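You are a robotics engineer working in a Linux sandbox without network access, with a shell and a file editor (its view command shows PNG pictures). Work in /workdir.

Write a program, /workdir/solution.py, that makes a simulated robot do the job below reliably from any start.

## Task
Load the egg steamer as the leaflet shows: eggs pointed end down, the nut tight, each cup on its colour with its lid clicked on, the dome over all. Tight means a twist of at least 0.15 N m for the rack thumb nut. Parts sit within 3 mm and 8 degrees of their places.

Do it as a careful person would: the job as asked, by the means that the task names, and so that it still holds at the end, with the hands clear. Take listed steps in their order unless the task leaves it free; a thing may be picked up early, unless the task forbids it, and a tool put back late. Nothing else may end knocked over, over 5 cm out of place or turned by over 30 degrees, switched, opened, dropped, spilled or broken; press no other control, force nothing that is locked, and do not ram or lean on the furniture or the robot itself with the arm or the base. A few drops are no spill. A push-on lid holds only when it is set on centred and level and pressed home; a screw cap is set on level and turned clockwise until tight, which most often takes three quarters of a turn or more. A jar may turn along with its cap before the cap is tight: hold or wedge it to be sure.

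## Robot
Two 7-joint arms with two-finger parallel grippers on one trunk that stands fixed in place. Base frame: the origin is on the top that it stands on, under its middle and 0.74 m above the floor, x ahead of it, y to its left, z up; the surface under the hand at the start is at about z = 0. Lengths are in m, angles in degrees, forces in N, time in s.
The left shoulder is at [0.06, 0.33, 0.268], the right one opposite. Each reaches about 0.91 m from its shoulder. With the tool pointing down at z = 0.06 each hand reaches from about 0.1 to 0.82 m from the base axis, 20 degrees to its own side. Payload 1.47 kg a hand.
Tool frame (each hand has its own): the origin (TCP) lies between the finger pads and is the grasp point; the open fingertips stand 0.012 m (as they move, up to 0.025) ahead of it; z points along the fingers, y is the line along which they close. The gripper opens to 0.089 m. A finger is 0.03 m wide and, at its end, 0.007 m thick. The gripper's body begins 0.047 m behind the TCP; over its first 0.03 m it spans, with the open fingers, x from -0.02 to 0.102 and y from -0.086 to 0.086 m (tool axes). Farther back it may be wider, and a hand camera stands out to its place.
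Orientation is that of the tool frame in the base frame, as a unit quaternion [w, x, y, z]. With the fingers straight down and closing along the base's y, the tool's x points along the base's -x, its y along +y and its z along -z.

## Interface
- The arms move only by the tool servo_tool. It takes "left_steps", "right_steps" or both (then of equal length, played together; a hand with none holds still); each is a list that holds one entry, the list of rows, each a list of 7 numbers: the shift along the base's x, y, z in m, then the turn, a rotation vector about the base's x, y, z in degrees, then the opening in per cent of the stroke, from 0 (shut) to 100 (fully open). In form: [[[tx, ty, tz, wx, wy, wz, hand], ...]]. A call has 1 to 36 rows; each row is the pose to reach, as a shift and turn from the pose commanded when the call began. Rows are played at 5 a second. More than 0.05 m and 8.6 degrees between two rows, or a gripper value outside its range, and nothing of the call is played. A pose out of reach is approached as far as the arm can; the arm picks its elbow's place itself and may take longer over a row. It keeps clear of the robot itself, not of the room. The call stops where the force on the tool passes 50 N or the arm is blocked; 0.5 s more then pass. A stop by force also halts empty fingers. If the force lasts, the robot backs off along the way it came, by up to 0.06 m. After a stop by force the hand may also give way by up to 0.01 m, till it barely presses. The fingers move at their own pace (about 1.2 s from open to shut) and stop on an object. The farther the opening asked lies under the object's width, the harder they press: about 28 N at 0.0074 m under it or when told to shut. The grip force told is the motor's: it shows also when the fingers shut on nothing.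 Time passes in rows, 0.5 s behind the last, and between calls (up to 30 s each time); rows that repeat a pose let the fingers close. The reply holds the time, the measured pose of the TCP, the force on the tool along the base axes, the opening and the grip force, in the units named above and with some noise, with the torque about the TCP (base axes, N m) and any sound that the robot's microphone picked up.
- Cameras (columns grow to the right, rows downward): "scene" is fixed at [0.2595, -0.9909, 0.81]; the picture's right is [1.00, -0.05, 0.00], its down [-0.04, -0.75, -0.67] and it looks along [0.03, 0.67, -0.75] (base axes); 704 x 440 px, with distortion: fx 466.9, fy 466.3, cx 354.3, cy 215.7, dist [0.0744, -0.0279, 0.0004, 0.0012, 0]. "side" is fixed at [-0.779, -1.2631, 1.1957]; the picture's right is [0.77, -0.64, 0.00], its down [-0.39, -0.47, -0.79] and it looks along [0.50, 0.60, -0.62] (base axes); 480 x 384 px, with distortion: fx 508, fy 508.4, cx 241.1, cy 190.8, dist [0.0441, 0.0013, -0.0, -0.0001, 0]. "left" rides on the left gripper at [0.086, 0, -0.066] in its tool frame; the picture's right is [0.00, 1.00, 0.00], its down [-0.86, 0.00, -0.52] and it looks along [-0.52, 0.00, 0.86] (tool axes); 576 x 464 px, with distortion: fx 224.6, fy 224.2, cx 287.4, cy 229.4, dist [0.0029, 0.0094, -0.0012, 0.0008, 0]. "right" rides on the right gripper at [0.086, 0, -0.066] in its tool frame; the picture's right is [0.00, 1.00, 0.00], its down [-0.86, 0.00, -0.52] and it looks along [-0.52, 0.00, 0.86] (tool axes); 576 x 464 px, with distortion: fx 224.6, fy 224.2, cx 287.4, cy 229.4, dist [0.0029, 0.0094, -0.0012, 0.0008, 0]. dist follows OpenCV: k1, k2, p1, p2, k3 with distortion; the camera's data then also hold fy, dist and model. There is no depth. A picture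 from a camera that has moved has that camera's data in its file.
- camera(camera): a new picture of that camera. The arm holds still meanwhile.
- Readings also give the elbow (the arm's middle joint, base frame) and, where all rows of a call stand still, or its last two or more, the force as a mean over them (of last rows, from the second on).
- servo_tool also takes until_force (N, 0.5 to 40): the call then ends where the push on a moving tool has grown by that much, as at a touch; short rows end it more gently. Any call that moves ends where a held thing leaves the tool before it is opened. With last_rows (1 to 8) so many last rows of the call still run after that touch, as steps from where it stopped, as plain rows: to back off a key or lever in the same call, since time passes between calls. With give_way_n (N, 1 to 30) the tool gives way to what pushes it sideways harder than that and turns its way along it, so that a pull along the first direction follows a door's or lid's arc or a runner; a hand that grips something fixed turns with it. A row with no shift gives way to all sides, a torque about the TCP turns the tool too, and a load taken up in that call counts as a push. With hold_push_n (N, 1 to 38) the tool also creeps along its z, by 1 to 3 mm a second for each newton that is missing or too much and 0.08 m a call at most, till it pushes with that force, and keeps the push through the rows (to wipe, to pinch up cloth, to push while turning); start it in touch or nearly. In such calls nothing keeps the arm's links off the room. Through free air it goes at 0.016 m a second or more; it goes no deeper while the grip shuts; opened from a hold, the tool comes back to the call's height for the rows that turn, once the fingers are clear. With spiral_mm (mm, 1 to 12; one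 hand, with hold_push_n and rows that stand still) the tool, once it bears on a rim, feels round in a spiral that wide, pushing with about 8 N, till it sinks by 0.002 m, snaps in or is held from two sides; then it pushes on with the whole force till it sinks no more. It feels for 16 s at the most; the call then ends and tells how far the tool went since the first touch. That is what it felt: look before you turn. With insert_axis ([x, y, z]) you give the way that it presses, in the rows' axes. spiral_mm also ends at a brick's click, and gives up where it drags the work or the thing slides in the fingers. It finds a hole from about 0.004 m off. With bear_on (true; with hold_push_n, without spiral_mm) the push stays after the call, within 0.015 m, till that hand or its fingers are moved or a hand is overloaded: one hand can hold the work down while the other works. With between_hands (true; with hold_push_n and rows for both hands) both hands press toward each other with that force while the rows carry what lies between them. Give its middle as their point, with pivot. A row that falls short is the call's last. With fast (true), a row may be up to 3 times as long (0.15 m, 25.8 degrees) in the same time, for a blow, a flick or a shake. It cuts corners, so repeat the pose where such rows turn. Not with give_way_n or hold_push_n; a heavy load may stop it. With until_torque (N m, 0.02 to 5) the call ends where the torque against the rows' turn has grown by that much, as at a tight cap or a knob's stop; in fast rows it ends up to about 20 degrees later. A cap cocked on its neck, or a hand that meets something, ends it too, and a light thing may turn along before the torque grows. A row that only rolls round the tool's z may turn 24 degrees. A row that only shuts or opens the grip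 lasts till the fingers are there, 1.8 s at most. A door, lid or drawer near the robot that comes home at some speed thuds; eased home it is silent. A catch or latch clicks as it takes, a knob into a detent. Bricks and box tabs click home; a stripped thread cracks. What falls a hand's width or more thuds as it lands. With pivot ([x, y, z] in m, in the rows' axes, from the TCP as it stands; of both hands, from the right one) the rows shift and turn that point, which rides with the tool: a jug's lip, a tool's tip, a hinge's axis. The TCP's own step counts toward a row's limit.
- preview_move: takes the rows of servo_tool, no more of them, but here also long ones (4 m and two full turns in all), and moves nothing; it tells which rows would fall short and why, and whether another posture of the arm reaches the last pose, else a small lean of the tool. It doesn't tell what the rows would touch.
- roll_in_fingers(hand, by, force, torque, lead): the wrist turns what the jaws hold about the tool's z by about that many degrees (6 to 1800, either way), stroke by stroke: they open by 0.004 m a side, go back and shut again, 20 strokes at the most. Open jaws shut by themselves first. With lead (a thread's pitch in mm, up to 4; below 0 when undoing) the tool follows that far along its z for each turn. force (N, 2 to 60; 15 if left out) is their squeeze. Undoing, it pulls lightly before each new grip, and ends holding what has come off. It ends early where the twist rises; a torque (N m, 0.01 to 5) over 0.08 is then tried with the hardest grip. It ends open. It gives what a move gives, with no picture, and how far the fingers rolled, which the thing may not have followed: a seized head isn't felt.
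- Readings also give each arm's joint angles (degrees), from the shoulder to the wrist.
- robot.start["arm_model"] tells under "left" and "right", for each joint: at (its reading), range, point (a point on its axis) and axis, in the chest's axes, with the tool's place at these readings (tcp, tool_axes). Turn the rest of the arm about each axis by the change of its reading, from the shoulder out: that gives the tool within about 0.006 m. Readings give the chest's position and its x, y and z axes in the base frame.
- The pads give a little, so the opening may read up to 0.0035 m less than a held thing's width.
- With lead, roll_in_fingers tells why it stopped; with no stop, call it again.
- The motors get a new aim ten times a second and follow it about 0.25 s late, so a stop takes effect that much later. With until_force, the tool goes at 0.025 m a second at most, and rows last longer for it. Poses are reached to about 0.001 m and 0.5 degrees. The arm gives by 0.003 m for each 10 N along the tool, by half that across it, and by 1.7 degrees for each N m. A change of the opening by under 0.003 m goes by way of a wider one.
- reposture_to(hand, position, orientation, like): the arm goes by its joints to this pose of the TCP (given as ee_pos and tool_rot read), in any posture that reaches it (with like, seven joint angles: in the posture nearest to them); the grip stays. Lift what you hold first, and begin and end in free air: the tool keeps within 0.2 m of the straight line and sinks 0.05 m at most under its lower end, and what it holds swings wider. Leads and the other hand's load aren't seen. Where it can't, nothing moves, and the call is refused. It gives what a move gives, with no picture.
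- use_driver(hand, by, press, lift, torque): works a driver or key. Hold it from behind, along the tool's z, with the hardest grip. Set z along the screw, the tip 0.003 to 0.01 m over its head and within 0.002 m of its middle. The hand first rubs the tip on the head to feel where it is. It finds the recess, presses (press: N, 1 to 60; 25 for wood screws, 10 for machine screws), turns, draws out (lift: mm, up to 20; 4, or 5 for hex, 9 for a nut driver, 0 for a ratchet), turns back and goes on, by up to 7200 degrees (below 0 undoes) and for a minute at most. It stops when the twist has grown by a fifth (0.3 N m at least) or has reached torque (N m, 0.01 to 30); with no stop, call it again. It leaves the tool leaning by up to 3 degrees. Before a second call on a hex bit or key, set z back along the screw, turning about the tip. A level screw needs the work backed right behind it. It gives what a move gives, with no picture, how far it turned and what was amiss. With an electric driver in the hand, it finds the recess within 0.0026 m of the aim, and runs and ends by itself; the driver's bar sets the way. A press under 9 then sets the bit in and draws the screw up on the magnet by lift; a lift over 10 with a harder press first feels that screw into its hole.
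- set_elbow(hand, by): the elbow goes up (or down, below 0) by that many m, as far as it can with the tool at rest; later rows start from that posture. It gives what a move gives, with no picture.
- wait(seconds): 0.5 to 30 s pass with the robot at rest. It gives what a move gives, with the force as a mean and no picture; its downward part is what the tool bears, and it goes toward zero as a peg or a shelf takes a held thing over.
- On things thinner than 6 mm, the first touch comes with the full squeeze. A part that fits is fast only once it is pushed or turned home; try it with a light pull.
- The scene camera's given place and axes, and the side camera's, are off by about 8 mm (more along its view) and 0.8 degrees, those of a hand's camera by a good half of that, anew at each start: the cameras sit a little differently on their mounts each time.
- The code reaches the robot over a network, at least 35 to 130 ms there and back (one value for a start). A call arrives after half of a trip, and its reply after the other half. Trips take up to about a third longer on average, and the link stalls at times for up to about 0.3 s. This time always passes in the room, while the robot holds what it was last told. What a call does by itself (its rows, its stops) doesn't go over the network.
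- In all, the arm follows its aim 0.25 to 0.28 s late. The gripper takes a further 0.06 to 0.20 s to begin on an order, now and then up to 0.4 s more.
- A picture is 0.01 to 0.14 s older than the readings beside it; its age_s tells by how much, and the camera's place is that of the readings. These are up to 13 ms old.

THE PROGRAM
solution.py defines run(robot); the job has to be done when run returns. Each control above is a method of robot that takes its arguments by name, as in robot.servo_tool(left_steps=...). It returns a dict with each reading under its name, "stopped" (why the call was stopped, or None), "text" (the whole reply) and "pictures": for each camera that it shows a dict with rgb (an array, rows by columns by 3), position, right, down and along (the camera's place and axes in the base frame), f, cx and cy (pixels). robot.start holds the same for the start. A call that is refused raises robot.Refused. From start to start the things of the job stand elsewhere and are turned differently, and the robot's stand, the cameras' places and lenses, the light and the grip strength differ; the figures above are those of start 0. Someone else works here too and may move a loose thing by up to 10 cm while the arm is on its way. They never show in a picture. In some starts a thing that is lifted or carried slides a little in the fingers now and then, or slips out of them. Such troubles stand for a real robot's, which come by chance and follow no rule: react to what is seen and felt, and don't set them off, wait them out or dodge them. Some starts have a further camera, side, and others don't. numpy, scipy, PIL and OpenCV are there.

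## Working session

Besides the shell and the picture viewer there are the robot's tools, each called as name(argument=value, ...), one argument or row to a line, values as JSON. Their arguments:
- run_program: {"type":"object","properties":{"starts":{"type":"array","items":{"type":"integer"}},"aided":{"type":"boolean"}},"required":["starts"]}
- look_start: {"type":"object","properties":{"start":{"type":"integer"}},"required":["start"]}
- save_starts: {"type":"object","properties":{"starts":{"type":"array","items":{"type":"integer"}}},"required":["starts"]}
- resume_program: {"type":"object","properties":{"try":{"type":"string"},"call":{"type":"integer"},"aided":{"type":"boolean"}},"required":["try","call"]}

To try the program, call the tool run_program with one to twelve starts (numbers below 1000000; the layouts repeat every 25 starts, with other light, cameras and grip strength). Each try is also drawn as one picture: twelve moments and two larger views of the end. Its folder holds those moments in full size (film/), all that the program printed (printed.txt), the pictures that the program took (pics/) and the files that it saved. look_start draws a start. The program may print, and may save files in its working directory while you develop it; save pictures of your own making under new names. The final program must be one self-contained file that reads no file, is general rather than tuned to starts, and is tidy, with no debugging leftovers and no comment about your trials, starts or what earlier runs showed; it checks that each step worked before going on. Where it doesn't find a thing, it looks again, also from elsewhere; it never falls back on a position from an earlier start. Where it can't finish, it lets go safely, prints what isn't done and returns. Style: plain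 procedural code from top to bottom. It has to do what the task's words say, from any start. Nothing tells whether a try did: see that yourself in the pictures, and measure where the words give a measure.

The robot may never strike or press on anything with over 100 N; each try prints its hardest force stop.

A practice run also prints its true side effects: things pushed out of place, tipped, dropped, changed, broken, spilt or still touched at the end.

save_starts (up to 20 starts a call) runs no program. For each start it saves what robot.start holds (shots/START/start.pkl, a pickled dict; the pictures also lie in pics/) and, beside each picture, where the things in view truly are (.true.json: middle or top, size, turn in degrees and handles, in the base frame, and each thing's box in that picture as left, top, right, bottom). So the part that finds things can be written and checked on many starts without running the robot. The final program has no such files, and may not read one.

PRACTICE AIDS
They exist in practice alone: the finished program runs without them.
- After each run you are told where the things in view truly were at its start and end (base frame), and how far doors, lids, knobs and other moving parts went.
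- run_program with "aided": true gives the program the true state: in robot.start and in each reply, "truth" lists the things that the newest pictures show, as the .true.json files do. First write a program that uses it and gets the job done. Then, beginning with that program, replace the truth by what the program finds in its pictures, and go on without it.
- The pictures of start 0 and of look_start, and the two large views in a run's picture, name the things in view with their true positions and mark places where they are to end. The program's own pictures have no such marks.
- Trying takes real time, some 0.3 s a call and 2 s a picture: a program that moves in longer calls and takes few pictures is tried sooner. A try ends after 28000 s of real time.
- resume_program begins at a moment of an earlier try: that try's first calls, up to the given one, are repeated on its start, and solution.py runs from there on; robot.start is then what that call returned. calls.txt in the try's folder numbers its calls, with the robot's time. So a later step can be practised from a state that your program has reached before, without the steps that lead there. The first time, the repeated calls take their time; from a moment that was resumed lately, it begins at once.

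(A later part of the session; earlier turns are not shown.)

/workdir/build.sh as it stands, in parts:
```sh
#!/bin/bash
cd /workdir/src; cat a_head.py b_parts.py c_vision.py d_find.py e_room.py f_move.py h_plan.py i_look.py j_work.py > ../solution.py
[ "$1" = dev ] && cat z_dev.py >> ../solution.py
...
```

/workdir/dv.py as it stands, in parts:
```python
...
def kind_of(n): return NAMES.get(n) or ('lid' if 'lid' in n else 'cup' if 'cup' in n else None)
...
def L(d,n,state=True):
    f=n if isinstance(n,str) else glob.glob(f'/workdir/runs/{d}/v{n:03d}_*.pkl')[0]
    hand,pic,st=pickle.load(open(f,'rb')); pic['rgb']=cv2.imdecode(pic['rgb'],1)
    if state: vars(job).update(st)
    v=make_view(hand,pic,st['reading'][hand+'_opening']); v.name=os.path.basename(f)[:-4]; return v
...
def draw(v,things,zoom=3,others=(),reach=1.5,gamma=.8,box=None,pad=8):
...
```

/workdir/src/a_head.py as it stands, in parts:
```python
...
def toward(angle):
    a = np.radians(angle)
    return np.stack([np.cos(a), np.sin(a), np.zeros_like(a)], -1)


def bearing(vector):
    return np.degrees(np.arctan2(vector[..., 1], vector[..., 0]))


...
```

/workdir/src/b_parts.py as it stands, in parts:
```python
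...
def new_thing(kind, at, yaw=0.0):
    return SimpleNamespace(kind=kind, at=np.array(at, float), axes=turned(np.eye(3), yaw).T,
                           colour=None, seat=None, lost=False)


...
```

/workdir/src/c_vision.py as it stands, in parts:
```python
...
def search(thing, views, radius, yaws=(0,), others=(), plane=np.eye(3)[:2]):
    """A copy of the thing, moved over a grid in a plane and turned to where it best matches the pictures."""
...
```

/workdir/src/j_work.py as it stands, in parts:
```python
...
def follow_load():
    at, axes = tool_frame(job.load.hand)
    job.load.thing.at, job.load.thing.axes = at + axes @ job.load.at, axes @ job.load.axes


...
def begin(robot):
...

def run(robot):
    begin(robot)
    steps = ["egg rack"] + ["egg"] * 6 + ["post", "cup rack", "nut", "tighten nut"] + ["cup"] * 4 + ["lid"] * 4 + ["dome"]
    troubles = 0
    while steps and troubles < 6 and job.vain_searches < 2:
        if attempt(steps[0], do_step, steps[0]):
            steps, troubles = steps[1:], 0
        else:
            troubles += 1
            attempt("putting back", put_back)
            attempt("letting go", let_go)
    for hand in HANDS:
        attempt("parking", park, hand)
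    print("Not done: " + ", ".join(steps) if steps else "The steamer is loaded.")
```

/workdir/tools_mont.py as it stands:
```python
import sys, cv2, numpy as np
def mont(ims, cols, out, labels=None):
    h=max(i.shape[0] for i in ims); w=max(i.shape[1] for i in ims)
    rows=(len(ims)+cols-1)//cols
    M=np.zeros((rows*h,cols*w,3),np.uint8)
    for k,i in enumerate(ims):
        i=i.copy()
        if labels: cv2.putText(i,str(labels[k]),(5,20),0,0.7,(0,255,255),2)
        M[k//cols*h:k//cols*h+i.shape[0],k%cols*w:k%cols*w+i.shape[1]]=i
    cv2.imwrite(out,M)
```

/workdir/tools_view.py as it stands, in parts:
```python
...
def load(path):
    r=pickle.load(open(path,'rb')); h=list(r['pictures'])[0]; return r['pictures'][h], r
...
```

View /workdir/tmp/m.png

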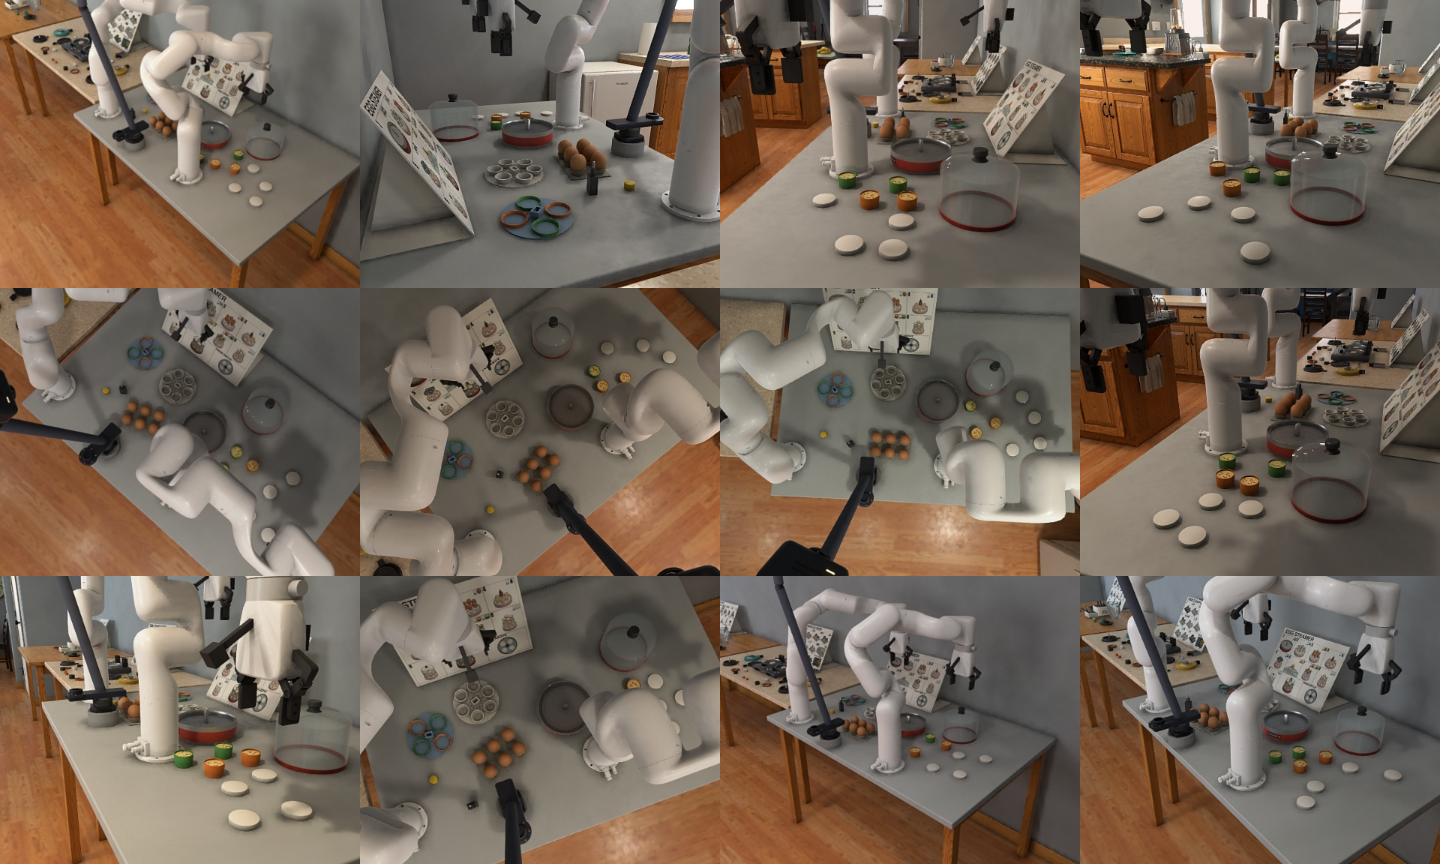

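```bash
cd /workdir && python3 - <<'E'
s=open('solution.py').read()
s=s[:s.rindex('def run(robot):')]+'''
def run(robot):
    begin(robot); R=[]
    goto('right',[.35,-75,.32,0,0])
    ds=np.arange(.26,.115,-.01)
    for hd in (-100,-125,-150):
      goto('right',[.48,hd,.32,0,0])
      if hd==-100: goto('left',[.45,-65,.3,0,0])
      for z in (.1,.16,.21):
        for b in (10,25,45):
          for tw,lean in ((0,0),(-90,0),(90,0),(90,15),(-90,-15)):
                xy=SHOULDER['right']+toward(b)*ds[:,None]
                P=np.column_stack([xy[:,:2],np.full(len(ds),z),bearing(xy-SHOULDER['left'])+tw,np.full(len(ds),lean)])
                R.append((hd,z,b,tw,lean,P,prev('left',P)))
    goto('left',[.48,40,.32,0,0]); goto('right',[.35,-75,.32,0,0]); goto('right',[.45,60,.3,0,0])
    for hd in (40,70):
      goto('left',[.48,hd,.32,0,0])
      for z in (.03,.12):
        for b in (-35,-65,-95):
          for tw,lean in ((0,0),(-90,0),(90,0),(0,-15)):
                xy=SHOULDER['left']+toward(b)*ds[:,None]
                P=np.column_stack([xy[:,:2],np.full(len(ds),z),bearing(xy-SHOULDER['right'])+tw,np.full(len(ds),lean)])
                R.append((hd,z,b,tw,lean,P,prev('right',P)))
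    pickle.dump(R,open('prev.pkl','wb'))
'''
open('solution.py','w').write(s)
E
```

```text
(no output)
```

run_program(
  starts=[3],
  aided=true,
)

```text
start 3: the program ran to its end; ended at 58 s after 194 calls; force stops 0; side effects: none; picture: runs/020_start3/film.png
truly, at the start (base frame, m): egg steamer base middle [0.228, -0.247, 0.039], turned -90.0 degrees; egg rack middle [0.345, -0.026, 0.01], turned -84.0 degrees; brown egg middle [0.133, 0.063, 0.032], turned -94.0 degrees; brown egg middle [0.129, 0.005, 0.032], turned -94.0 degrees; brown egg middle [0.125, -0.052, 0.032], turned -94.0 degrees; brown egg middle [0.191, 0.059, 0.032], turned -94.0 degrees; brown egg middle [0.187, 0.001, 0.032], turned -94.0 degrees; brown egg middle [0.183, -0.057, 0.032], turned -94.0 degrees; tier post middle [0.066, 0.096, 0.041], turned -76.0 degrees; cup rack middle [0.342, 0.214, 0.01], turned -81.0 degrees; green egg bite cup middle [0.17, -0.424, 0.015], turned -102.0 degrees; orange egg bite cup middle [0.063, -0.427, 0.015], turned -120.0 degrees; green egg bite cup middle [0.25, -0.405, 0.015], turned -100.0 degrees; orange egg bite cup middle [0.162, -0.517, 0.015], turned -113.0 degrees; steamer dome middle [0.391, -0.478, 0.075], turned -79.0 degrees; rack thumb nut middle [0.044, 0.207, 0.009], turned -90.0 degrees
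truly, at the end (base frame, m): egg steamer base middle [0.228, -0.247, 0.039], turned -90.0 degrees; egg rack middle [0.345, -0.026, 0.01], turned -84.0 degrees; brown egg middle [0.133, 0.063, 0.032], turned -94.0 degrees; brown egg middle [0.129, 0.005, 0.032], turned -94.0 degrees; brown egg middle [0.125, -0.052, 0.032], turned -94.0 degrees; brown egg middle [0.191, 0.059, 0.032], turned -94.0 degrees; brown egg middle [0.187, 0.001, 0.032], turned -94.0 degrees; brown egg middle [0.183, -0.057, 0.032], turned -94.0 degrees; tier post middle [0.066, 0.096, 0.041], turned -76.0 degrees; cup rack middle [0.342, 0.214, 0.01], turned -81.0 degrees; green egg bite cup middle [0.17, -0.424, 0.015], turned -102.0 degrees; orange egg bite cup middle [0.063, -0.427, 0.015], turned -120.0 degrees; green egg bite cup middle [0.25, -0.405, 0.015], turned -100.0 degrees; orange egg bite cup middle [0.162, -0.517, 0.015], turned -113.0 degrees; steamer dome middle [0.391, -0.478, 0.075], turned -79.0 degrees; rack thumb nut middle [0.044, 0.207, 0.009], turned -90.0 degrees
right [0.35, -75, 0.32, 0, 0] [0.0095, -0.2615, 0.5541] [-59.1, -26.0, -12.6, 126.1, -5.7, 79.4, 5.6]
right [0.48, -100, 0.32, 0, 0] [0.0505, -0.3825, 0.5597] [-69.5, 0.4, -30.9, 101.3, 0.3, 78.2, -0.5]
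left [0.45, -65, 0.3, 0, 0] [0.0635, 0.3056, 0.566] [48.7, -5.9, 15.6, 111.3, 1.3, 74.4, -1.2]
{'stopped': None, 'text': 'left hand would fall short: row 9, 10, 11, 12, 13, 14, 15 (row 9: the arm would meet the other arm; short by 0.008 m and 1.0 degrees; no clear posture reaches the last pose from here)', 'left hand would fall short': 'row 9, 10, 11, 12, 13, 14, 15 (row 9: the arm would meet the other arm; short by 0.008 m and 1.0 degrees; no clear posture reaches the last pose from here)'}
right [0.48, -125, 0.32, 0, 0] [0.0283, -0.3715, 0.5587] [-80.6, -0.6, -44.2, 102.2, -0.4, 78.3, 0.4]
right [0.48, -150, 0.32, 0, 0] [0.0149, -0.3533, 0.5581] [-92.2, -0.2, -57.7, 101.8, 0.1, 78.5, 0.3]
left [0.48, 40, 0.32, 0, 0] [0.0984, 0.3621, 0.5587] [-6.4, 0.1, -33.9, 101.8, 0.6, 78.1, -0.4]
right [0.35, -75, 0.32, 0, 0] [0.0116, -0.2665, 0.5569] [-60.6, -25.4, -11.6, 126.0, -5.2, 79.3, 4.6]
right [0.45, 60, 0.3, 0, 0] [0.0416, -0.2867, 0.5637] [2.1, -9.7, 53.9, 111.2, 8.2, 74.7, -6.6]
left [0.48, 40, 0.32, 0, 0] [0.0984, 0.3621, 0.5587] [-6.2, -0.1, -33.7, 101.8, -0.1, 78.1, 0.4]
left [0.48, 70, 0.32, 0, 0] [0.0801, 0.3769, 0.5622] [-22.3, 0.5, -48.0, 101.7, 0.3, 78.1, -0.3]
```

```bash
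cd /workdir && python3 - <<'E'
from dv import *
import re,collections
R=pickle.load(open('runs/020_start3/prev.pkl','rb'))
T=collections.OrderedDict()
for kind,z,b,tw,lean,P,txt in R:
    m=re.search(r'fall short: row ([\d, ]+) \(row \d+: ([^;]*);',txt)
    if m:
        k=int(m.group(1).split(',')[0])
        why={'the arm would meet the other arm':'o',"the arm would meet the robot's body":'b'}.get(m.group(2),'s')
        s=f"{26-(k-2)}{why}"
    else: s='ok'
    T.setdefault((kind,z),[]).append(s)
for k,v in T.items(): n=len(v)//3; print(k,' | '.join(' '.join(v[i*n:i*n+n]) for i in range(3)))
E
```

```text
(-100, 0.1) 19o 18o 19o 15o 17o | 19o 18o 18o 15o 18o | 16o 17o 17o 14o 14o
(-100, 0.16) 21o 24o 20o 17o 22o | 21o 25o 20o 17o 22o | 18o 18o 17o 15o 16o
(-100, 0.21) 22o 25o 20o 18o 22o | 23o 25o 20o 18o 23o | 18o 18o 18o 17o 17o
(-125, 0.1) 19o 18o 18o 15o 18o | 18o 17o 17o 15o 15o | 15o 16o 16o 13o 13o
(-125, 0.16) 22o 25o 20o 17o 22o | 20o 24o 19o 17o 22o | 18o 16o 16o 14o 15o
(-125, 0.21) 23o 25o 20o 18o 23o | 22o 24o 19o 17o 22o | 18o 17o 17o 16o 16o
(-150, 0.1) 19o 18o 17o 15o 17o | 16o 18o 16o ok 15o | 14o 14o 14o ok 13o
(-150, 0.16) 21o 24o 19o 17o 22o | 17o 21o 17o 15o 19o | 17o 15o 15o 14o 14o
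(-150, 0.21) 22o 25o 19o 17o 22o | 18o 21o 17o 15o 18o | 18o 16o 16o 15o 15o
(40, 0.03) 15b 13o 16b 14b | 16o 16o 16o 14b | 27b 27b 27b 27b
(40, 0.12) 14o 14o 16o 13o | 17o 17o 17o 15o | 20o 19o 19o 21o
(70, 0.03) 15b 14o 16b 14b | 18o 18o 18o 14b | 27b 27b 27b 27b
(70, 0.12) 16o 15o 17o 16o | 18o 18o 18o 17o | 18o 18o 18o 20o
```

```bash
cd /workdir && for r in 018_start4 018_start11; do echo == $r; grep -v '  elbow' runs/$r/log.txt | awk '/PLAN cup (right|left)/{f=1} f' | grep -v 'TOUCH \[\]\|fingers\|look ' | cut -c1-150 | head -130; done
```

```text
== 018_start4
1035 PLAN cup right lean 10 w 0.0455 take 330 leave 0 cost 0.1 [311.6, -485.4, 0.0] call 384
1041    sight cup m0.84 s1.00 d [0.1, -0.5, 0.0] terr[0.7, 0.0, 0.0] tilt0
1048    sight cup m0.70 s0.84 d [-1.1, 1.3, 0.0] terr[-0.3, 1.4, 0.0] tilt0
1063    held cup m0.67 d [-5.9, 0.1, -7.2] tilt0.7 terr[-6.2, -0.0, -6.5] tilt0
1063    track 11 m0.76 s0.63 [-0.2, -0.2, 0.0] y-0.2 terr[-0.8, -0.7, -0.0] tilt0 yaw-0.3
1071    insert cup True [1.5, 1.1, -2.4] 
1075    sight cup m0.53 s0.66 d [3.8, 1.5, 0.0] terr[-1.9, 0.1, 2.3] tilt10
1080    fit cup m0.43 s0.66 [327.6, -227.8, 112.5] terr[-2.4, -0.8, 2.5] tilt10
1080 !! check_seated Trouble it is not seen on its seat
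1083 PLAN cup right lean 0 w 0.0455 take 0 leave 0 cost 0.0 [327.6, -227.8, 112.5] call 407
1088    sight cup m0.57 s0.69 d [0.2, 0.9, 0.0] terr[-2.2, 0.1, 2.5] tilt10
1096    sight cup m0.48 s0.50 d [0.9, 0.5, 0.0] terr[-1.3, 0.5, 2.5] tilt10
1101    held cup m0.37 d [0.0, -0.0, -0.7] tilt1.0 terr[-0.4, 0.1, 1.3] tilt11
1101    track 11 m0.62 s0.55 [0.1, 0.2, 0.0] y1.3 terr[-0.8, -0.4, -0.0] tilt0 yaw1.0
1107    insert cup True [-0.4, 0.2, -0.2] 
1112    sight cup m0.75 s0.67 d [2.9, 0.4, 0.0] terr[-0.3, 0.1, 1.3] tilt2
1117    fit cup m0.83 s0.68 [326.8, -227.2, 112.7] terr[-0.2, -0.2, 1.7] tilt2
1117 !! check_seated Trouble it is not seen on its seat
1120 PLAN cup right lean -5 w 0.0455 take 0 leave 0 cost 0.0 [326.8, -227.2, 112.7] call 426
1125    sight cup m0.78 s0.70 d [0.1, 0.2, 0.0] terr[-0.1, -0.1, 1.7] tilt2
1131    sight cup m0.75 s0.54 d [-0.2, 0.0, 0.0] terr[-0.3, -0.0, 1.7] tilt2
1137    held cup m0.80 d [1.0, 0.1, 0.2] tilt0.9 terr[0.2, 0.6, 2.3] tilt2
1137    track 11 m0.58 s0.54 [-0.5, -0.1, 0.0] y0.6 terr[-1.3, -0.5, -0.0] tilt0 yaw1.6
1144    insert cup True [-0.9, 0.8, 1.2] 
1149    sight cup m0.80 s0.68 d [2.2, 0.1, 0.0] terr[1.0, 0.2, 3.3] tilt3
1154    fit cup m0.82 s0.69 [324.0, -226.8, 111.8] terr[-0.0, 0.2, 2.8] tilt3
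1154    seated cup [1.1, 0.2, 0.0] terr[-0.0, 0.2, 3.3] tilt3
1154 PLAN cup right lean 15 w 0.0455 take 270 leave 0 cost 0.2 [183.6, -510.4, 0.0] call 443
1165    sight cup m0.87 s1.00 d [-0.3, -0.2, 0.0] terr[0.3, 0.4, 0.0] tilt0
1174    sight cup m0.68 s0.86 d [0.6, 1.2, 0.0] terr[0.9, 1.6, 0.0] tilt0
1191    held cup m0.68 d [-6.7, 0.2, -6.7] tilt0.6 terr[-8.2, 0.0, -6.8] tilt0
1191    track 12 m0.32 s1.00 [1.1, -0.2, 0.0] y-0.7 terr[-0.2, -0.7, -0.0] tilt0 yaw0.9
1197    insert cup True [1.1, -0.6, 0.7] 
1202    sight cup m0.46 s0.63 d [1.3, -1.3, 0.0] terr[-2.5, -0.0, 2.3] tilt10
1202    seated cup [1.3, -1.3, 0.0] terr[-2.5, -0.0, 2.3] tilt10
1202 PLAN cup right lean 15 w 0.0455 take 306 leave 282 cost 0.2 [313.3, -404.5, 0.0] call 466
1208    sight cup m0.69 s1.00 d [-0.7, -1.0, 0.0] terr[0.6, -0.5, 0.0] tilt0
1216    sight cup m0.38 s0.82 d [5.8, -4.9, 0.0] terr[6.5, -5.5, 0.0] tilt0
1231    held cup m0.41 d [0.3, -0.9, 4.2] tilt0.2 terr[2.2, -8.8, 4.1] tilt0
1231    track 13 m0.61 s0.64 [-0.7, 0.4, 0.0] y1.4 terr[-0.9, -0.3, -0.0] tilt0 yaw2.3
1240    insert cup False [0.5, -0.7, 8.6] 
1245    held cup m0.37 d [-0.1, 0.6, 2.5] tilt0.4 terr[2.2, -9.0, 10.3] tilt9
1245    track 13 m0.65 s0.65 [-0.1, 0.1, 0.0] y1.9 terr[-1.0, -0.2, -0.0] tilt0 yaw4.1
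1253    insert cup False [0.2, -1.5, 9.6] 
1258    held cup m0.32 d [0.1, -0.5, 2.8] tilt0.2 terr[2.6, -10.4, 14.4] tilt15
1258    track 13 m0.68 s0.64 [-0.1, 0.0, 0.0] y0.4 terr[-1.1, -0.1, -0.0] tilt0 yaw4.5
1268    insert cup False [1.1, -0.3, 9.3] 
1271 !! set_down Trouble it does not go into its seat
1287 PLAN cup right lean 5 w 0.0455 take 342 leave 90 cost 0.2 [318.2, -410.3, 9.3] call 510
1295    sight cup m0.30 s1.00 d [1.0, 4.6, 0.0] terr[10.2, -6.7, 9.3] tilt0
1295 !! pick_up Trouble it is not where it was seen last
1305 restock True []
1305 PLAN cup right lean 20 w 0.0455 take 282 leave 282 cost 0.3 [310.6, -398.7, 0.0] call 519
1316    sight cup m0.52 s1.00 d [-1.3, -0.2, 0.0] terr[0.3, 0.1, 0.0] tilt0
1324    sight cup m0.37 s0.87 d [0.1, 0.8, 0.0] terr[0.4, 0.9, 0.0] tilt0
1336    held cup m0.40 d [0.0, 0.1, -3.5] tilt0.6 terr[0.0, 1.4, -3.5] tilt0
1336    track 13 m0.69 s0.64 [0.3, -0.0, 0.0] y0.6 terr[-0.8, -0.1, -0.0] tilt0 yaw5.1
1345    insert cup True [-0.1, -0.3, -3.6] 
1350    sight cup m0.45 s0.64 d [0.6, -3.3, 0.0] terr[0.6, -1.7, 0.3] tilt0
1355    fit cup m0.45 s0.67 [316.8, -294.2, 112.7] terr[-0.2, 0.8, 0.7] tilt0
1355    seated cup [-0.1, -0.8, 0.0] terr[-0.2, 0.8, 0.3] tilt0
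1355 PLAN cup right lean 20 w 0.0455 take 336 leave 96 cost 0.3 [221.3, -408.6, 0.0] call 544
1361    sight cup m0.84 s1.00 d [0.1, -0.6, 0.0] terr[1.5, -0.3, 0.0] tilt0
1369    sight cup m0.73 s0.87 d [-1.0, 0.6, 0.0] terr[0.5, 0.4, 0.0] tilt0
1386    held cup m0.44 d [-0.0, 0.2, -3.2] tilt0.3 terr[-0.3, 0.6, -3.5] tilt0
1386    track 14 m0.66 s0.64 [0.1, 0.1, 0.0] y0.3 terr[-0.7, -0.1, -0.0] tilt0 yaw5.4
1392    insert cup True [-0.1, -0.3, -3.6] 
1397    sight cup m0.56 s0.64 d [0.8, 6.4, 0.0] terr[1.0, 6.5, 0.3] tilt0
1416    servo_tool left [0.247, -0.2065, 0.2484] [-0.4, -0.6, 0.5]  ['left hand out of reach, approached as far as the arm can: row 10 (row 10: the ar
1416 !! play Trouble the arm fell short of its aim
1419 PLAN cup right lean -5 w 0.0455 take 120 leave 120 cost 0.3 [252.2, -219.9, 112.3] call 569
1438    sight cup m0.76 s0.68 d [0.8, -0.6, 0.0] terr[1.0, -0.5, 0.3] tilt0
1446    sight cup m0.58 s0.50 d [-1.6, 5.4, 0.0] terr[-0.7, 4.9, 0.3] tilt0
1452    held cup m0.63 d [4.5, -7.6, -7.7] tilt0.0 terr[2.2, -2.7, -7.1] tilt0
1452    track 14 m0.68 s0.45 [0.2, -0.4, 0.0] y-0.4 terr[-0.5, -0.5, -0.0] tilt0 yaw5.0
1460    insert cup True [0.1, -0.2, -3.0] 
1465    sight cup m0.70 s0.70 d [0.8, 0.6, 0.0] terr[1.4, -0.5, 1.3] tilt5
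1465    seated cup [0.8, 0.6, 0.0] terr[1.4, -0.5, 1.3] tilt5
1465 PLAN lid right lean 5 w 0.053 take 318 leave 0 cost 0.1 [379.2, -634.3, 0.0] call 592
1475    sight lid m0.93 s1.00 d [-0.4, 0.1, 0.0] 
1484    sight lid m0.86 s0.94 d [-0.7, 0.6, 0.0] 
1499    held lid m0.15 d [-1.0, -0.0, 9.2] tilt0.4 
1499    track 15 m0.64 s0.65 [-0.3, -0.0, 0.0] y-0.1 terr[-0.8, -0.5, -0.0] tilt0 yaw4.9
1508    servo_tool right [0.3245, -0.2243, 0.1589] [0.7, -1.1, 3.8]  ['heard: snap']
1508    insert lid True [0.4, 0.2, -2.5] heard: snap
1512    sight lid m0.64 s1.00 d [-2.3, -0.2, 0.0] 
1518    fit lid m0.66 s1.00 [320.3, -224.7, 135.5] 
1518    seated lid [-2.3, -0.2, 0.0] 
1518 PLAN lid right lean 10 w 0.053 take 282 leave 0 cost 0.2 [145.5, -688.9, 0.0] call 617
1527    sight lid m0.91 s1.00 d [-0.4, 0.1, 0.0] 
1535    sight lid m0.70 s0.93 d [-0.0, 1.2, 0.0] 
1550    held lid m0.55 d [-0.0, -0.1, 0.1] tilt0.6 
1550    track 16 m0.63 s1.00 [-0.1, 0.1, 0.0] y-0.2 terr[-0.9, -0.4, -0.0] tilt0 yaw4.7
1558    insert lid True [1.7, -0.9, -0.2] 
1563    sight lid m0.65 s1.00 d [-2.9, 0.3, 0.0] 
1569    fit lid m0.84 s1.00 [248.5, -290.3, 137.3] 
1569    seated lid [-0.3, -0.2, 0.0] 
1573    track 17 m0.54 s1.00 [0.4, 0.3, 0.0] y1.5 terr[-0.6, -0.1, -0.0] tilt0 yaw6.2
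1582    servo_tool right [0.2501, -0.2921, 0.1706] [-0.2, -0.5, 1.7] TOUCH ['heard: snap']
1585 PLAN lid right lean 10 w 0.053 take 312 leave 312 cost 0.2 [278.3, -598.4, 0.0] call 645
1591    sight lid m0.93 s1.00 d [-0.5, 0.1, 0.0] 
1598    sight lid m0.86 s0.92 d [-0.6, 0.8, 0.0] 
1614    held lid m0.42 d [-0.7, 0.7, -0.5] tilt0.5 
1614    track 17 m0.60 s1.00 [-0.2, -0.0, 0.0] y0.3 terr[-0.7, -0.1, -0.0] tilt0 yaw6.5
1621    insert lid True [0.3, 0.3, 0.4] 
1626    sight lid m0.43 s1.00 d [5.6, -2.6, 0.0] 
1631    fit lid m0.34 s1.00 [254.4, -221.8, 136.8] 
1631 !! check_seated Trouble it is not seen on its seat
1631 PLAN lid right lean 0 w 0.053 take 318 leave 312 cost 0.0 [254.4, -221.8, 136.8] call 666
1637    sight lid m0.45 s1.00 d [-0.5, 2.1, 0.0] 
1645    sight lid m0.38 s0.89 d [4.2, -3.5, 0.0] 
1651    held lid m0.55 d [-1.1, 1.0, -8.9] tilt1.6 
1651    track 17 m0.60 s1.00 [0.1, -1.0, 0.0] y-2.1 terr[-0.7, -1.1, -0.0] tilt0 yaw4.4
1657    insert lid True [2.0, -0.3, -4.7] 
1661    sight lid m0.83 s1.00 d [-1.1, 1.9, 0.0] 
1666    fit lid m0.83 s1.00 [253.1, -218.5, 136.7] 
1666    seated lid [-0.5, 1.3, 0.0] 
1668    track 18 m0.57 s1.00 [0.1, 0.3, 0.0] y-1.2 terr[-0.6, -0.8, -0.0] tilt0 yaw3.2
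1676    servo_tool right [0.2552, -0.2161, 0.1694] [-5.1, 3.4, 14.8]  ['heard: snap']
1680 PLAN lid right lean 15 w 0.053 take 276 leave 312 cost 0.4 [155.5, -590.2, 0.0] call 691
1689    sight lid m0.88 s1.00 d [-0.3, -0.1, 0.0] 
1695    sight lid m0.62 s0.99 d [-0.1, 0.9, 0.0] 
1709    held lid m0.59 d [-0.7, 0.7, -0.8] tilt0.6 
1709    track 18 m0.69 s0.54 [-0.4, -0.1, 0.0] y-0.4 terr[-0.9, -0.9, -0.0] tilt0 yaw2.8
1717    servo_tool right [0.3182, -0.2997, 0.1608] [0.3, -1.1, 4.8]  ['heard: snap']
1717    insert lid True [0.0, -0.3, -2.1] heard: snap
1722    sight lid m0.86 s1.00 d [0.0, -0.1, 0.0] 
1722    seated lid [0.0, -0.1, 0.0] 
1722 PLAN dome right lean 0 w 0.0316 take 0 leave 0 cost 0.0 [513.3, -386.8, 0.0] call 711
1726    sight dome m0.73 s1.00 d [-1.1, -0.2, 0.0] terr[0.1, -0.0, 0.0] tilt0
== 018_start11
772 PLAN cup left lean -10 w 0.0455 take 264 leave 294 cost 0.4 [285.1, -329.8, 0.0] call 265
777    sight cup m0.81 s1.00 d [-0.4, -0.9, 0.0] terr[0.7, -0.8, 0.0] tilt0
783    sight cup m0.52 s0.82 d [-0.6, 1.0, 0.0] terr[0.1, 0.2, 0.0] tilt0
795    held cup m0.80 d [0.7, -1.1, 2.1] tilt0.5 terr[0.4, -0.3, 1.5] tilt0
795    track 11 m0.57 s0.50 [0.1, 0.0, 0.0] y-0.3 terr[-1.2, 0.6, 0.0] tilt0 yaw-0.5
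802    insert cup True [0.5, -1.2, 1.1] 
807    sight cup m0.61 s0.70 d [3.1, -2.4, 0.0] terr[2.6, -2.6, 1.3] tilt1
822    fit cup m0.77 s0.69 [405.6, -192.4, 110.4] terr[0.6, 0.6, -0.6] tilt1
822    seated cup [1.0, 0.7, 0.0] terr[0.6, 0.6, 1.3] tilt1
822 PLAN cup right lean 10 w 0.0455 take 324 leave 24 cost 0.1 [337.9, -407.7, 0.0] call 286
828    sight cup m0.82 s1.00 d [0.5, -0.4, 0.0] terr[0.4, -0.1, 0.0] tilt0
835    sight cup m0.72 s0.86 d [-1.3, -0.0, 0.0] terr[-0.8, -0.1, 0.0] tilt0
850    held cup m0.47 d [-0.9, -0.3, -4.4] tilt0.0 terr[-1.2, -0.5, -4.6] tilt0
850    track 12 m0.75 s0.66 [0.7, -0.3, 0.0] y0.4 terr[-0.5, 0.3, 0.0] tilt0 yaw-0.2
859    insert cup True [0.4, -0.5, -3.5] 
864    sight cup m0.72 s0.66 d [0.8, -0.0, 0.0] terr[-0.4, 0.2, 0.3] tilt2
864    seated cup [0.8, -0.0, 0.0] terr[-0.4, 0.2, 0.3] tilt2
864 PLAN cup right lean 15 w 0.0455 take 336 leave 24 cost 0.3 [231.1, -396.0, 0.0] call 308
871    sight cup m0.91 s1.00 d [0.7, -0.5, 0.0] terr[0.9, -0.5, 0.0] tilt0
876    sight cup m0.72 s0.86 d [-1.0, 0.7, 0.0] terr[-0.1, 0.1, 0.0] tilt0
891    held cup m0.73 d [0.3, 0.1, 0.6] tilt0.7 terr[0.8, -0.2, 0.9] tilt0
891    track 13 m0.61 s1.00 [0.1, -0.0, 0.0] y0.1 terr[-0.4, 0.3, 0.0] tilt0 yaw-0.1
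897    insert cup True [-0.4, 0.3, 0.4] 
902    sight cup m0.62 s0.65 d [-1.2, -0.0, 0.0] terr[-1.0, -0.1, 0.3] tilt0
902    seated cup [-1.2, -0.0, 0.0] terr[-1.0, -0.1, 0.3] tilt0
902 PLAN cup right lean 25 w 0.0455 take 6 leave 108 cost 0.6 [199.6, -303.5, 0.0] call 325
906    sight cup m0.77 s1.00 d [0.9, -0.4, 0.0] terr[1.5, 0.1, 0.0] tilt0
912    sight cup m0.77 s0.88 d [-1.6, -0.3, 0.0] terr[-0.1, -0.2, 0.0] tilt0
928    held cup m0.46 d [-0.1, 0.7, -3.6] tilt1.0 terr[-0.4, 0.9, -3.7] tilt1
928    track 14 m0.61 s0.64 [-0.8, 0.2, 0.0] y0.5 terr[-1.2, 0.5, 0.0] tilt0 yaw0.4
935    insert cup True [-0.3, -0.6, -3.8] 
940    sight cup m0.56 s0.65 d [-2.9, 5.7, 0.0] terr[-2.6, 6.9, 0.3] tilt0
958    fit cup m0.59 s0.61 [318.2, -147.1, 108.1] terr[0.2, 0.9, -3.9] tilt0
958 !! check_seated Trouble it is not seen on its seat
960 PLAN cup left lean 0 w 0.0455 take 12 leave 6 cost 0.0 [318.2, -147.1, 108.1] call 350
969    sight cup m0.66 s0.65 d [-1.6, -0.5, 0.0] terr[-1.4, 0.4, -3.9] tilt0
975    sight cup m0.67 s0.45 d [2.5, -0.4, 0.0] terr[1.1, 0.0, -3.9] tilt0
985    held cup m0.69 d [-4.6, -0.2, -2.5] tilt0.9 terr[-3.8, -0.1, -6.0] tilt1
985    track 14 m0.58 s1.00 [0.2, 0.2, 0.0] y-0.3 terr[-1.0, 0.6, 0.0] tilt0 yaw0.1
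994    insert cup True [0.3, 0.2, -0.4] 
998    sight cup m0.71 s0.67 d [2.3, 1.0, 0.0] terr[0.0, 0.6, 1.3] tilt8
1016    fit cup m0.69 s0.66 [319.6, -145.4, 110.7] terr[-1.4, 0.6, -0.3] tilt8
1016    seated cup [0.9, 1.0, 0.0] terr[-1.4, 0.6, 1.3] tilt8
1016 PLAN lid right lean 5 w 0.053 take 324 leave 18 cost 0.0 [449.1, -600.1, 0.0] call 376
1024    sight lid m0.93 s1.00 d [-0.1, 0.1, 0.0] 
1032    sight lid m0.89 s0.92 d [-0.4, 0.2, 0.0] 
1047    held lid m0.17 d [-1.0, -0.4, 8.8] tilt1.5 
1047    track 15 m0.45 s1.00 [-0.2, -0.3, 0.0] y0.1 terr[-1.1, 0.3, 0.0] tilt0 yaw0.2
1053    servo_tool right [0.3386, -0.2127, 0.1596] [-2.6, -2.0, 7.1]  ['heard: snap']
1053    insert lid True [0.4, 0.2, -0.5] heard: snap
1058    sight lid m0.86 s1.00 d [1.0, -0.0, 0.0] 
1058    seated lid [1.0, -0.0, 0.0] 
1058 PLAN lid right lean 10 w 0.053 take 330 leave 18 cost 0.2 [371.4, -490.1, 0.0] call 395
1064    sight lid m0.93 s1.00 d [-0.2, 0.0, 0.0] 
1069    sight lid m0.89 s0.93 d [-0.6, 0.1, 0.0] 
1084    held lid m0.61 d [-0.1, -0.2, 0.1] tilt0.1 
1084    track 16 m0.65 s0.64 [-0.1, -0.4, 0.0] y-0.1 terr[-1.2, -0.1, 0.0] tilt0 yaw0.1
1092    servo_tool right [0.3894, -0.126, 0.1608] [-0.2, 1.1, 5.9]  ['heard: snap']
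1092    insert lid True [1.4, 0.2, -1.0] heard: snap
1096    sight lid m0.73 s1.00 d [0.2, 0.1, 0.0] 
1096    seated lid [0.2, 0.1, 0.0] 
1096 PLAN lid right lean 10 w 0.053 take 288 leave 324 cost 0.3 [129.5, -532.9, 0.0] call 413
1106    sight lid m0.93 s1.00 d [0.3, -0.0, 0.0] 
1112    sight lid m0.72 s0.97 d [-0.6, 0.7, 0.0] 
1130    held lid m0.75 d [-0.1, 0.0, -0.2] tilt0.0 
1130    track 17 m0.55 s1.00 [0.0, -0.1, 0.0] y-0.1 terr[-1.2, -0.2, 0.0] tilt0 yaw-0.1
1138    servo_tool right [0.3222, -0.147, 0.1634] [-3.2, 0.4, 7.1]  ['heard: snap']
1138    insert lid True [0.2, 0.9, 0.9] heard: snap
1142    sight lid m0.89 s1.00 d [0.0, -0.6, 0.0] 
1142    seated lid [0.0, -0.6, 0.0] 
1142 PLAN lid right lean 10 w 0.053 take 312 leave 108 cost 0.3 [205.8, -495.9, 0.0] call 434
1149    sight lid m0.92 s1.00 d [0.0, -0.5, 0.0] 
1155    sight lid m0.81 s1.00 d [-0.5, 0.7, 0.0] 
1173    held lid m0.60 d [-0.1, 1.1, -9.7] tilt0.6 
1173    track 18 m0.64 s1.00 [-0.2, 0.3, 0.0] y-0.8 terr[-1.4, 0.1, 0.0] tilt0 yaw-0.9
1180    insert lid True [0.7, 0.1, -3.7] 
1184    sight lid m0.48 s1.00 d [-0.1, -2.1, 0.0] 
1203    fit lid m0.48 s1.00 [404.9, -193.7, 136.1] 
1203    seated lid [-0.4, -0.4, 0.0] 
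1217    track 19 m0.57 s1.00 [-0.2, -0.0, 0.0] y-0.1 terr[-1.7, 0.1, 0.0] tilt0 yaw-1.0
1225    servo_tool right [0.4073, -0.1938, 0.1699] [1.4, -2.5, 10.8]  ['heard: snap']
1228 PLAN dome right lean 0 w 0.0316 take 0 leave 0 cost 0.0 [521.4, -394.2, 0.0] call 466
1231    sight dome m0.76 s1.00 d [-1.1, -0.3, 0.0] terr[-0.7, -0.5, 0.0] tilt0
1239    sight dome m0.76 s0.95 d [0.3, 0.1, 0.0] terr[-0.4, -0.4, 0.0] tilt0
1253    held dome m0.82 d [-0.1, 0.5, 0.2] tilt0.4 terr[-0.5, 0.2, 0.5] tilt0
1253    track 19 m0.58 s1.00 [0.4, 0.2, 0.0] y0.4 terr[-1.2, 0.3, 0.0] tilt0 yaw-0.6
1284    servo_tool right [0.3671, -0.171, 0.2012] [-4.8, 2.1, 8.0]  ['the right tool went since the first touch: [0.0036, -0.0001, 0.0007]']
1284    insert dome False [6.2, 0.3, 6.8] 
1292    held dome m0.84 d [-4.3, 0.1, 0.2] tilt1.5 terr[-1.8, 0.6, 2.6] tilt1
1292    track 19 m0.58 s1.00 [0.1, -0.1, 0.0] y0.1 terr[-1.1, 0.2, 0.0] tilt0 yaw-0.5
1322    servo_tool right [0.3599, -0.1687, 0.1985] [2.6, -0.2, 3.3]  ['the right tool went since the first touch: [-0.0019, 0.0026, -0.0011]']
1322    insert dome False [-1.6, 2.8, 4.3] 
1330    held dome m0.56 d [-0.7, 0.1, 2.1] tilt0.3 terr[-1.5, 1.4, 1.6] tilt1
1330    track 19 m0.59 s1.00 [-0.3, -0.0, 0.0] y-0.1 terr[-1.4, 0.1, 0.0] tilt0 yaw-0.6
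1361    servo_tool right [0.3597, -0.1689, 0.1973] [0.1, -5.2, 7.9]  ['the right tool went since the first touch: [-0.0021, 0.0027, -0.001]']
1361    insert dome False [-1.2, 2.7, 5.2] 
1368 !! set_down Trouble it does not go into its seat
1385 PLAN dome right lean -5 w 0.0316 take 0 leave 0 cost 0.2 [513.9, -394.6, -0.0] call 512
1387    sight dome m0.58 s1.00 d [0.8, 0.2, 0.0] terr[-5.3, 0.5, -0.0] tilt0
1394    sight dome m0.55 s0.88 d [0.1, -0.2, 0.0] terr[-5.2, 0.4, -0.0] tilt0
1408    held dome m0.89 d [4.1, -0.2, 0.2] tilt1.6 terr[1.8, -0.1, 4.1] tilt2
1408    track 19 m0.58 s1.00 [-0.0, 0.1, 0.0] y-0.2 terr[-1.4, 0.3, 0.0] tilt0 yaw-0.8
1439    servo_tool right [0.3562, -0.1685, 0.2009] [-2.0, -1.5, 6.1]  ['the right tool went since the first touch: [0.0001, 0.0019, -0.0006]']
1439    insert dome False [0.8, 2.2, 5.2] 
1447    held dome m0.89 d [-0.9, 0.1, 0.6] tilt0.4 terr[0.3, -0.0, 0.9] tilt1
1447    track 19 m0.52 s1.00 [0.0, -0.2, 0.0] y-0.0 terr[-1.4, 0.1, 0.0] tilt0 yaw-0.8
1476    servo_tool right [0.3544, -0.1725, 0.2013] [4.5, 2.1, 6.3]  ['the right tool went since the first touch: [-0.0031, -0.0023, 0.0002]']
1476    insert dome False [-1.9, -1.5, 6.2] 
1484    held dome m0.53 d [1.9, 0.3, 0.9] tilt0.2 terr[-1.4, -0.3, 3.2] tilt2
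1484    track 19 m0.57 s1.00 [-0.2, 0.3, 0.0] y0.0 terr[-1.6, 0.4, 0.0] tilt0 yaw-0.8
1514    servo_tool right [0.3561, -0.1689, 0.2001] [-0.7, -3.6, 7.1]  ['the right tool went since the first touch: [-0.0001, 0.0024, -0.0006]']
1514    insert dome False [0.8, 2.1, 5.9] 
1521 !! set_down Trouble it does not go into its seat
1539 PLAN dome right lean 5 w 0.0316 take 0 leave 0 cost 0.2 [519.5, -394.6, -0.2] call 557
1541    sight dome m0.62 s1.00 d [-0.8, 0.3, 0.0] terr[-0.3, -0.2, -0.2] tilt0
1547    sight dome m0.57 s0.95 d [0.3, -0.2, 0.0] terr[-0.0, -0.4, -0.2] tilt0
1561    held dome m0.82 d [-0.7, 1.2, 0.2] tilt0.7 terr[0.0, 0.4, 1.7] tilt0
1561    track 19 m0.56 s1.00 [0.6, 0.2, 0.0] y1.5 terr[-0.9, 0.6, 0.0] tilt0 yaw0.7
1590    servo_tool right [0.3642, -0.1695, 0.201] [-2.1, 0.4, 5.0]  ['the right tool went since the first touch: [0.0011, 0.0012, -0.0007]']
1590    insert dome False [1.0, 2.2, 5.6] 
1598    held dome m0.83 d [-0.8, -1.6, 0.9] tilt0.4 terr[-0.6, -0.2, 1.3] tilt0
1598    track 19 m0.60 s1.00 [-0.3, 0.1, 0.0] y0.3 terr[-1.2, 0.7, 0.0] tilt0 yaw1.0
1627    servo_tool right [0.3615, -0.1697, 0.2001] [3.1, 0.0, 5.6]  ['the right tool went since the first touch: [-0.0032, 0.0003, -0.001]']
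1627    insert dome False [-1.7, 0.3, 5.6] 
1635    held dome m0.87 d [2.1, 1.1, 0.9] tilt1.1 terr[0.2, 0.9, 1.9] tilt1
1635    track 19 m0.59 s1.00 [-0.1, 0.0, 0.0] y0.1 terr[-1.4, 0.7, 0.0] tilt0 yaw1.1
1666    servo_tool right [0.3618, -0.1682, 0.1998] [-0.4, -3.9, 6.7]  ['the right tool went since the first touch: [-0.0003, 0.0021, -0.0003]']
1666    insert dome False [-0.6, 2.9, 6.2] 
1673 !! set_down Trouble it does not go into its seat
1691 PLAN dome right lean -10 w 0.0316 take 30 leave 0 cost 1.0 [519.6, -391.8, 0.2] call 599
```

```bash
cd /workdir && cat tools_mont.py; python3 - <<'E'
from dv import *
ims=[]
for d in ('018_start4','018_start11','018_start2'):
    n=0
    for f in sorted(glob.glob(f'runs/{d}/v*.pkl')):
        if not any(w in f for w in('pick_up','set_down','check_seated')): continue
        hand,pic,st=pickle.load(open(f,'rb'))
        if not st['failed'] or st['failed'][-1][0]!='cup': continue
        v=L(d,f)
        C=[x for x in job.truth if kind_of(x['name'])=='cup']
        x=min(C,key=lambda x:np.linalg.norm(np.array(x['centre'])-v.tcp))
        if x['tilt']>2: continue
        t=new_thing('cup',np.array(x['centre'])-[0,0,.015])
        if n<16 and (d=='018_start4' and n in(0,1,2,3) or d=='018_start11' and n in range(4,12) or d=='018_start2' and n<4): ims.append(draw(v,[t],box=340,pad=14))
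        n+=1
mont(ims,4,'tmp/m.png')
E
```

```text
import sys, cv2, numpy as np
def mont(ims, cols, out, labels=None):
    h=max(i.shape[0] for i in ims); w=max(i.shape[1] for i in ims)
    rows=(len(ims)+cols-1)//cols
    M=np.zeros((rows*h,cols*w,3),np.uint8)
    for k,i in enumerate(ims):
        i=i.copy()
        if labels: cv2.putText(i,str(labels[k]),(5,20),0,0.7,(0,255,255),2)
        M[k//cols*h:k//cols*h+i.shape[0],k%cols*w:k%cols*w+i.shape[1]]=i
    cv2.imwrite(out,M)
```

View /workdir/tmp/m.png

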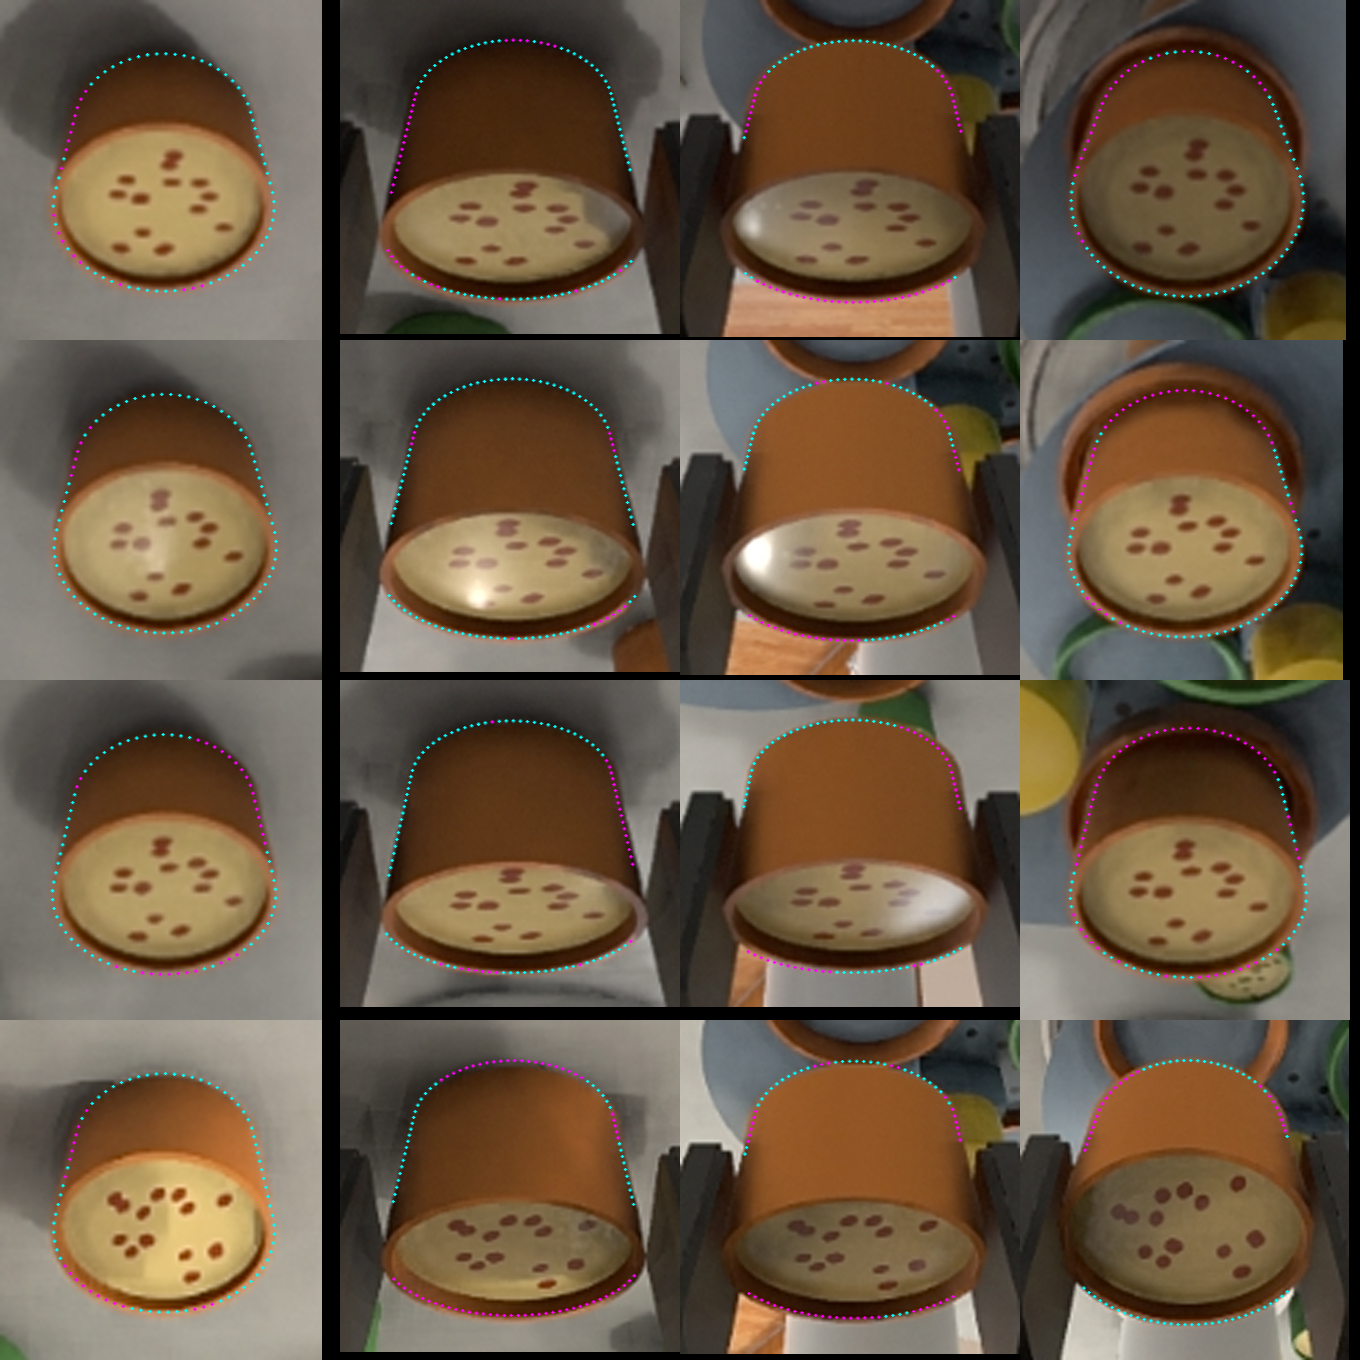

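```bash
cd /workdir && python3 - <<'E'
from dv import *
ims=[]
for d,sel in (('018_start4',range(0,15)),('018_start11',(0,1,2,3,12,13,14,15,16))):
    n=0
    for f in sorted(glob.glob(f'runs/{d}/v*.pkl')):
        if not any(w in f for w in('pick_up','set_down','check_seated','look_at')): continue
        hand,pic,st=pickle.load(open(f,'rb'))
        if not st['failed'] or st['failed'][-1][0]!='lid': continue
        v=L(d,f)
        if job.load: follow_load()
        t=min([t for t in job.things if t.kind=='lid'],key=lambda t:np.linalg.norm(t.at-v.tcp))
        if n in sel and np.linalg.norm(t.at-v.tcp)<.2: ims.append(draw(v,[t],box=300,pad=26))
        n+=1
mont(ims,5,'tmp/m.png')
E
```

```text
(no output)
```

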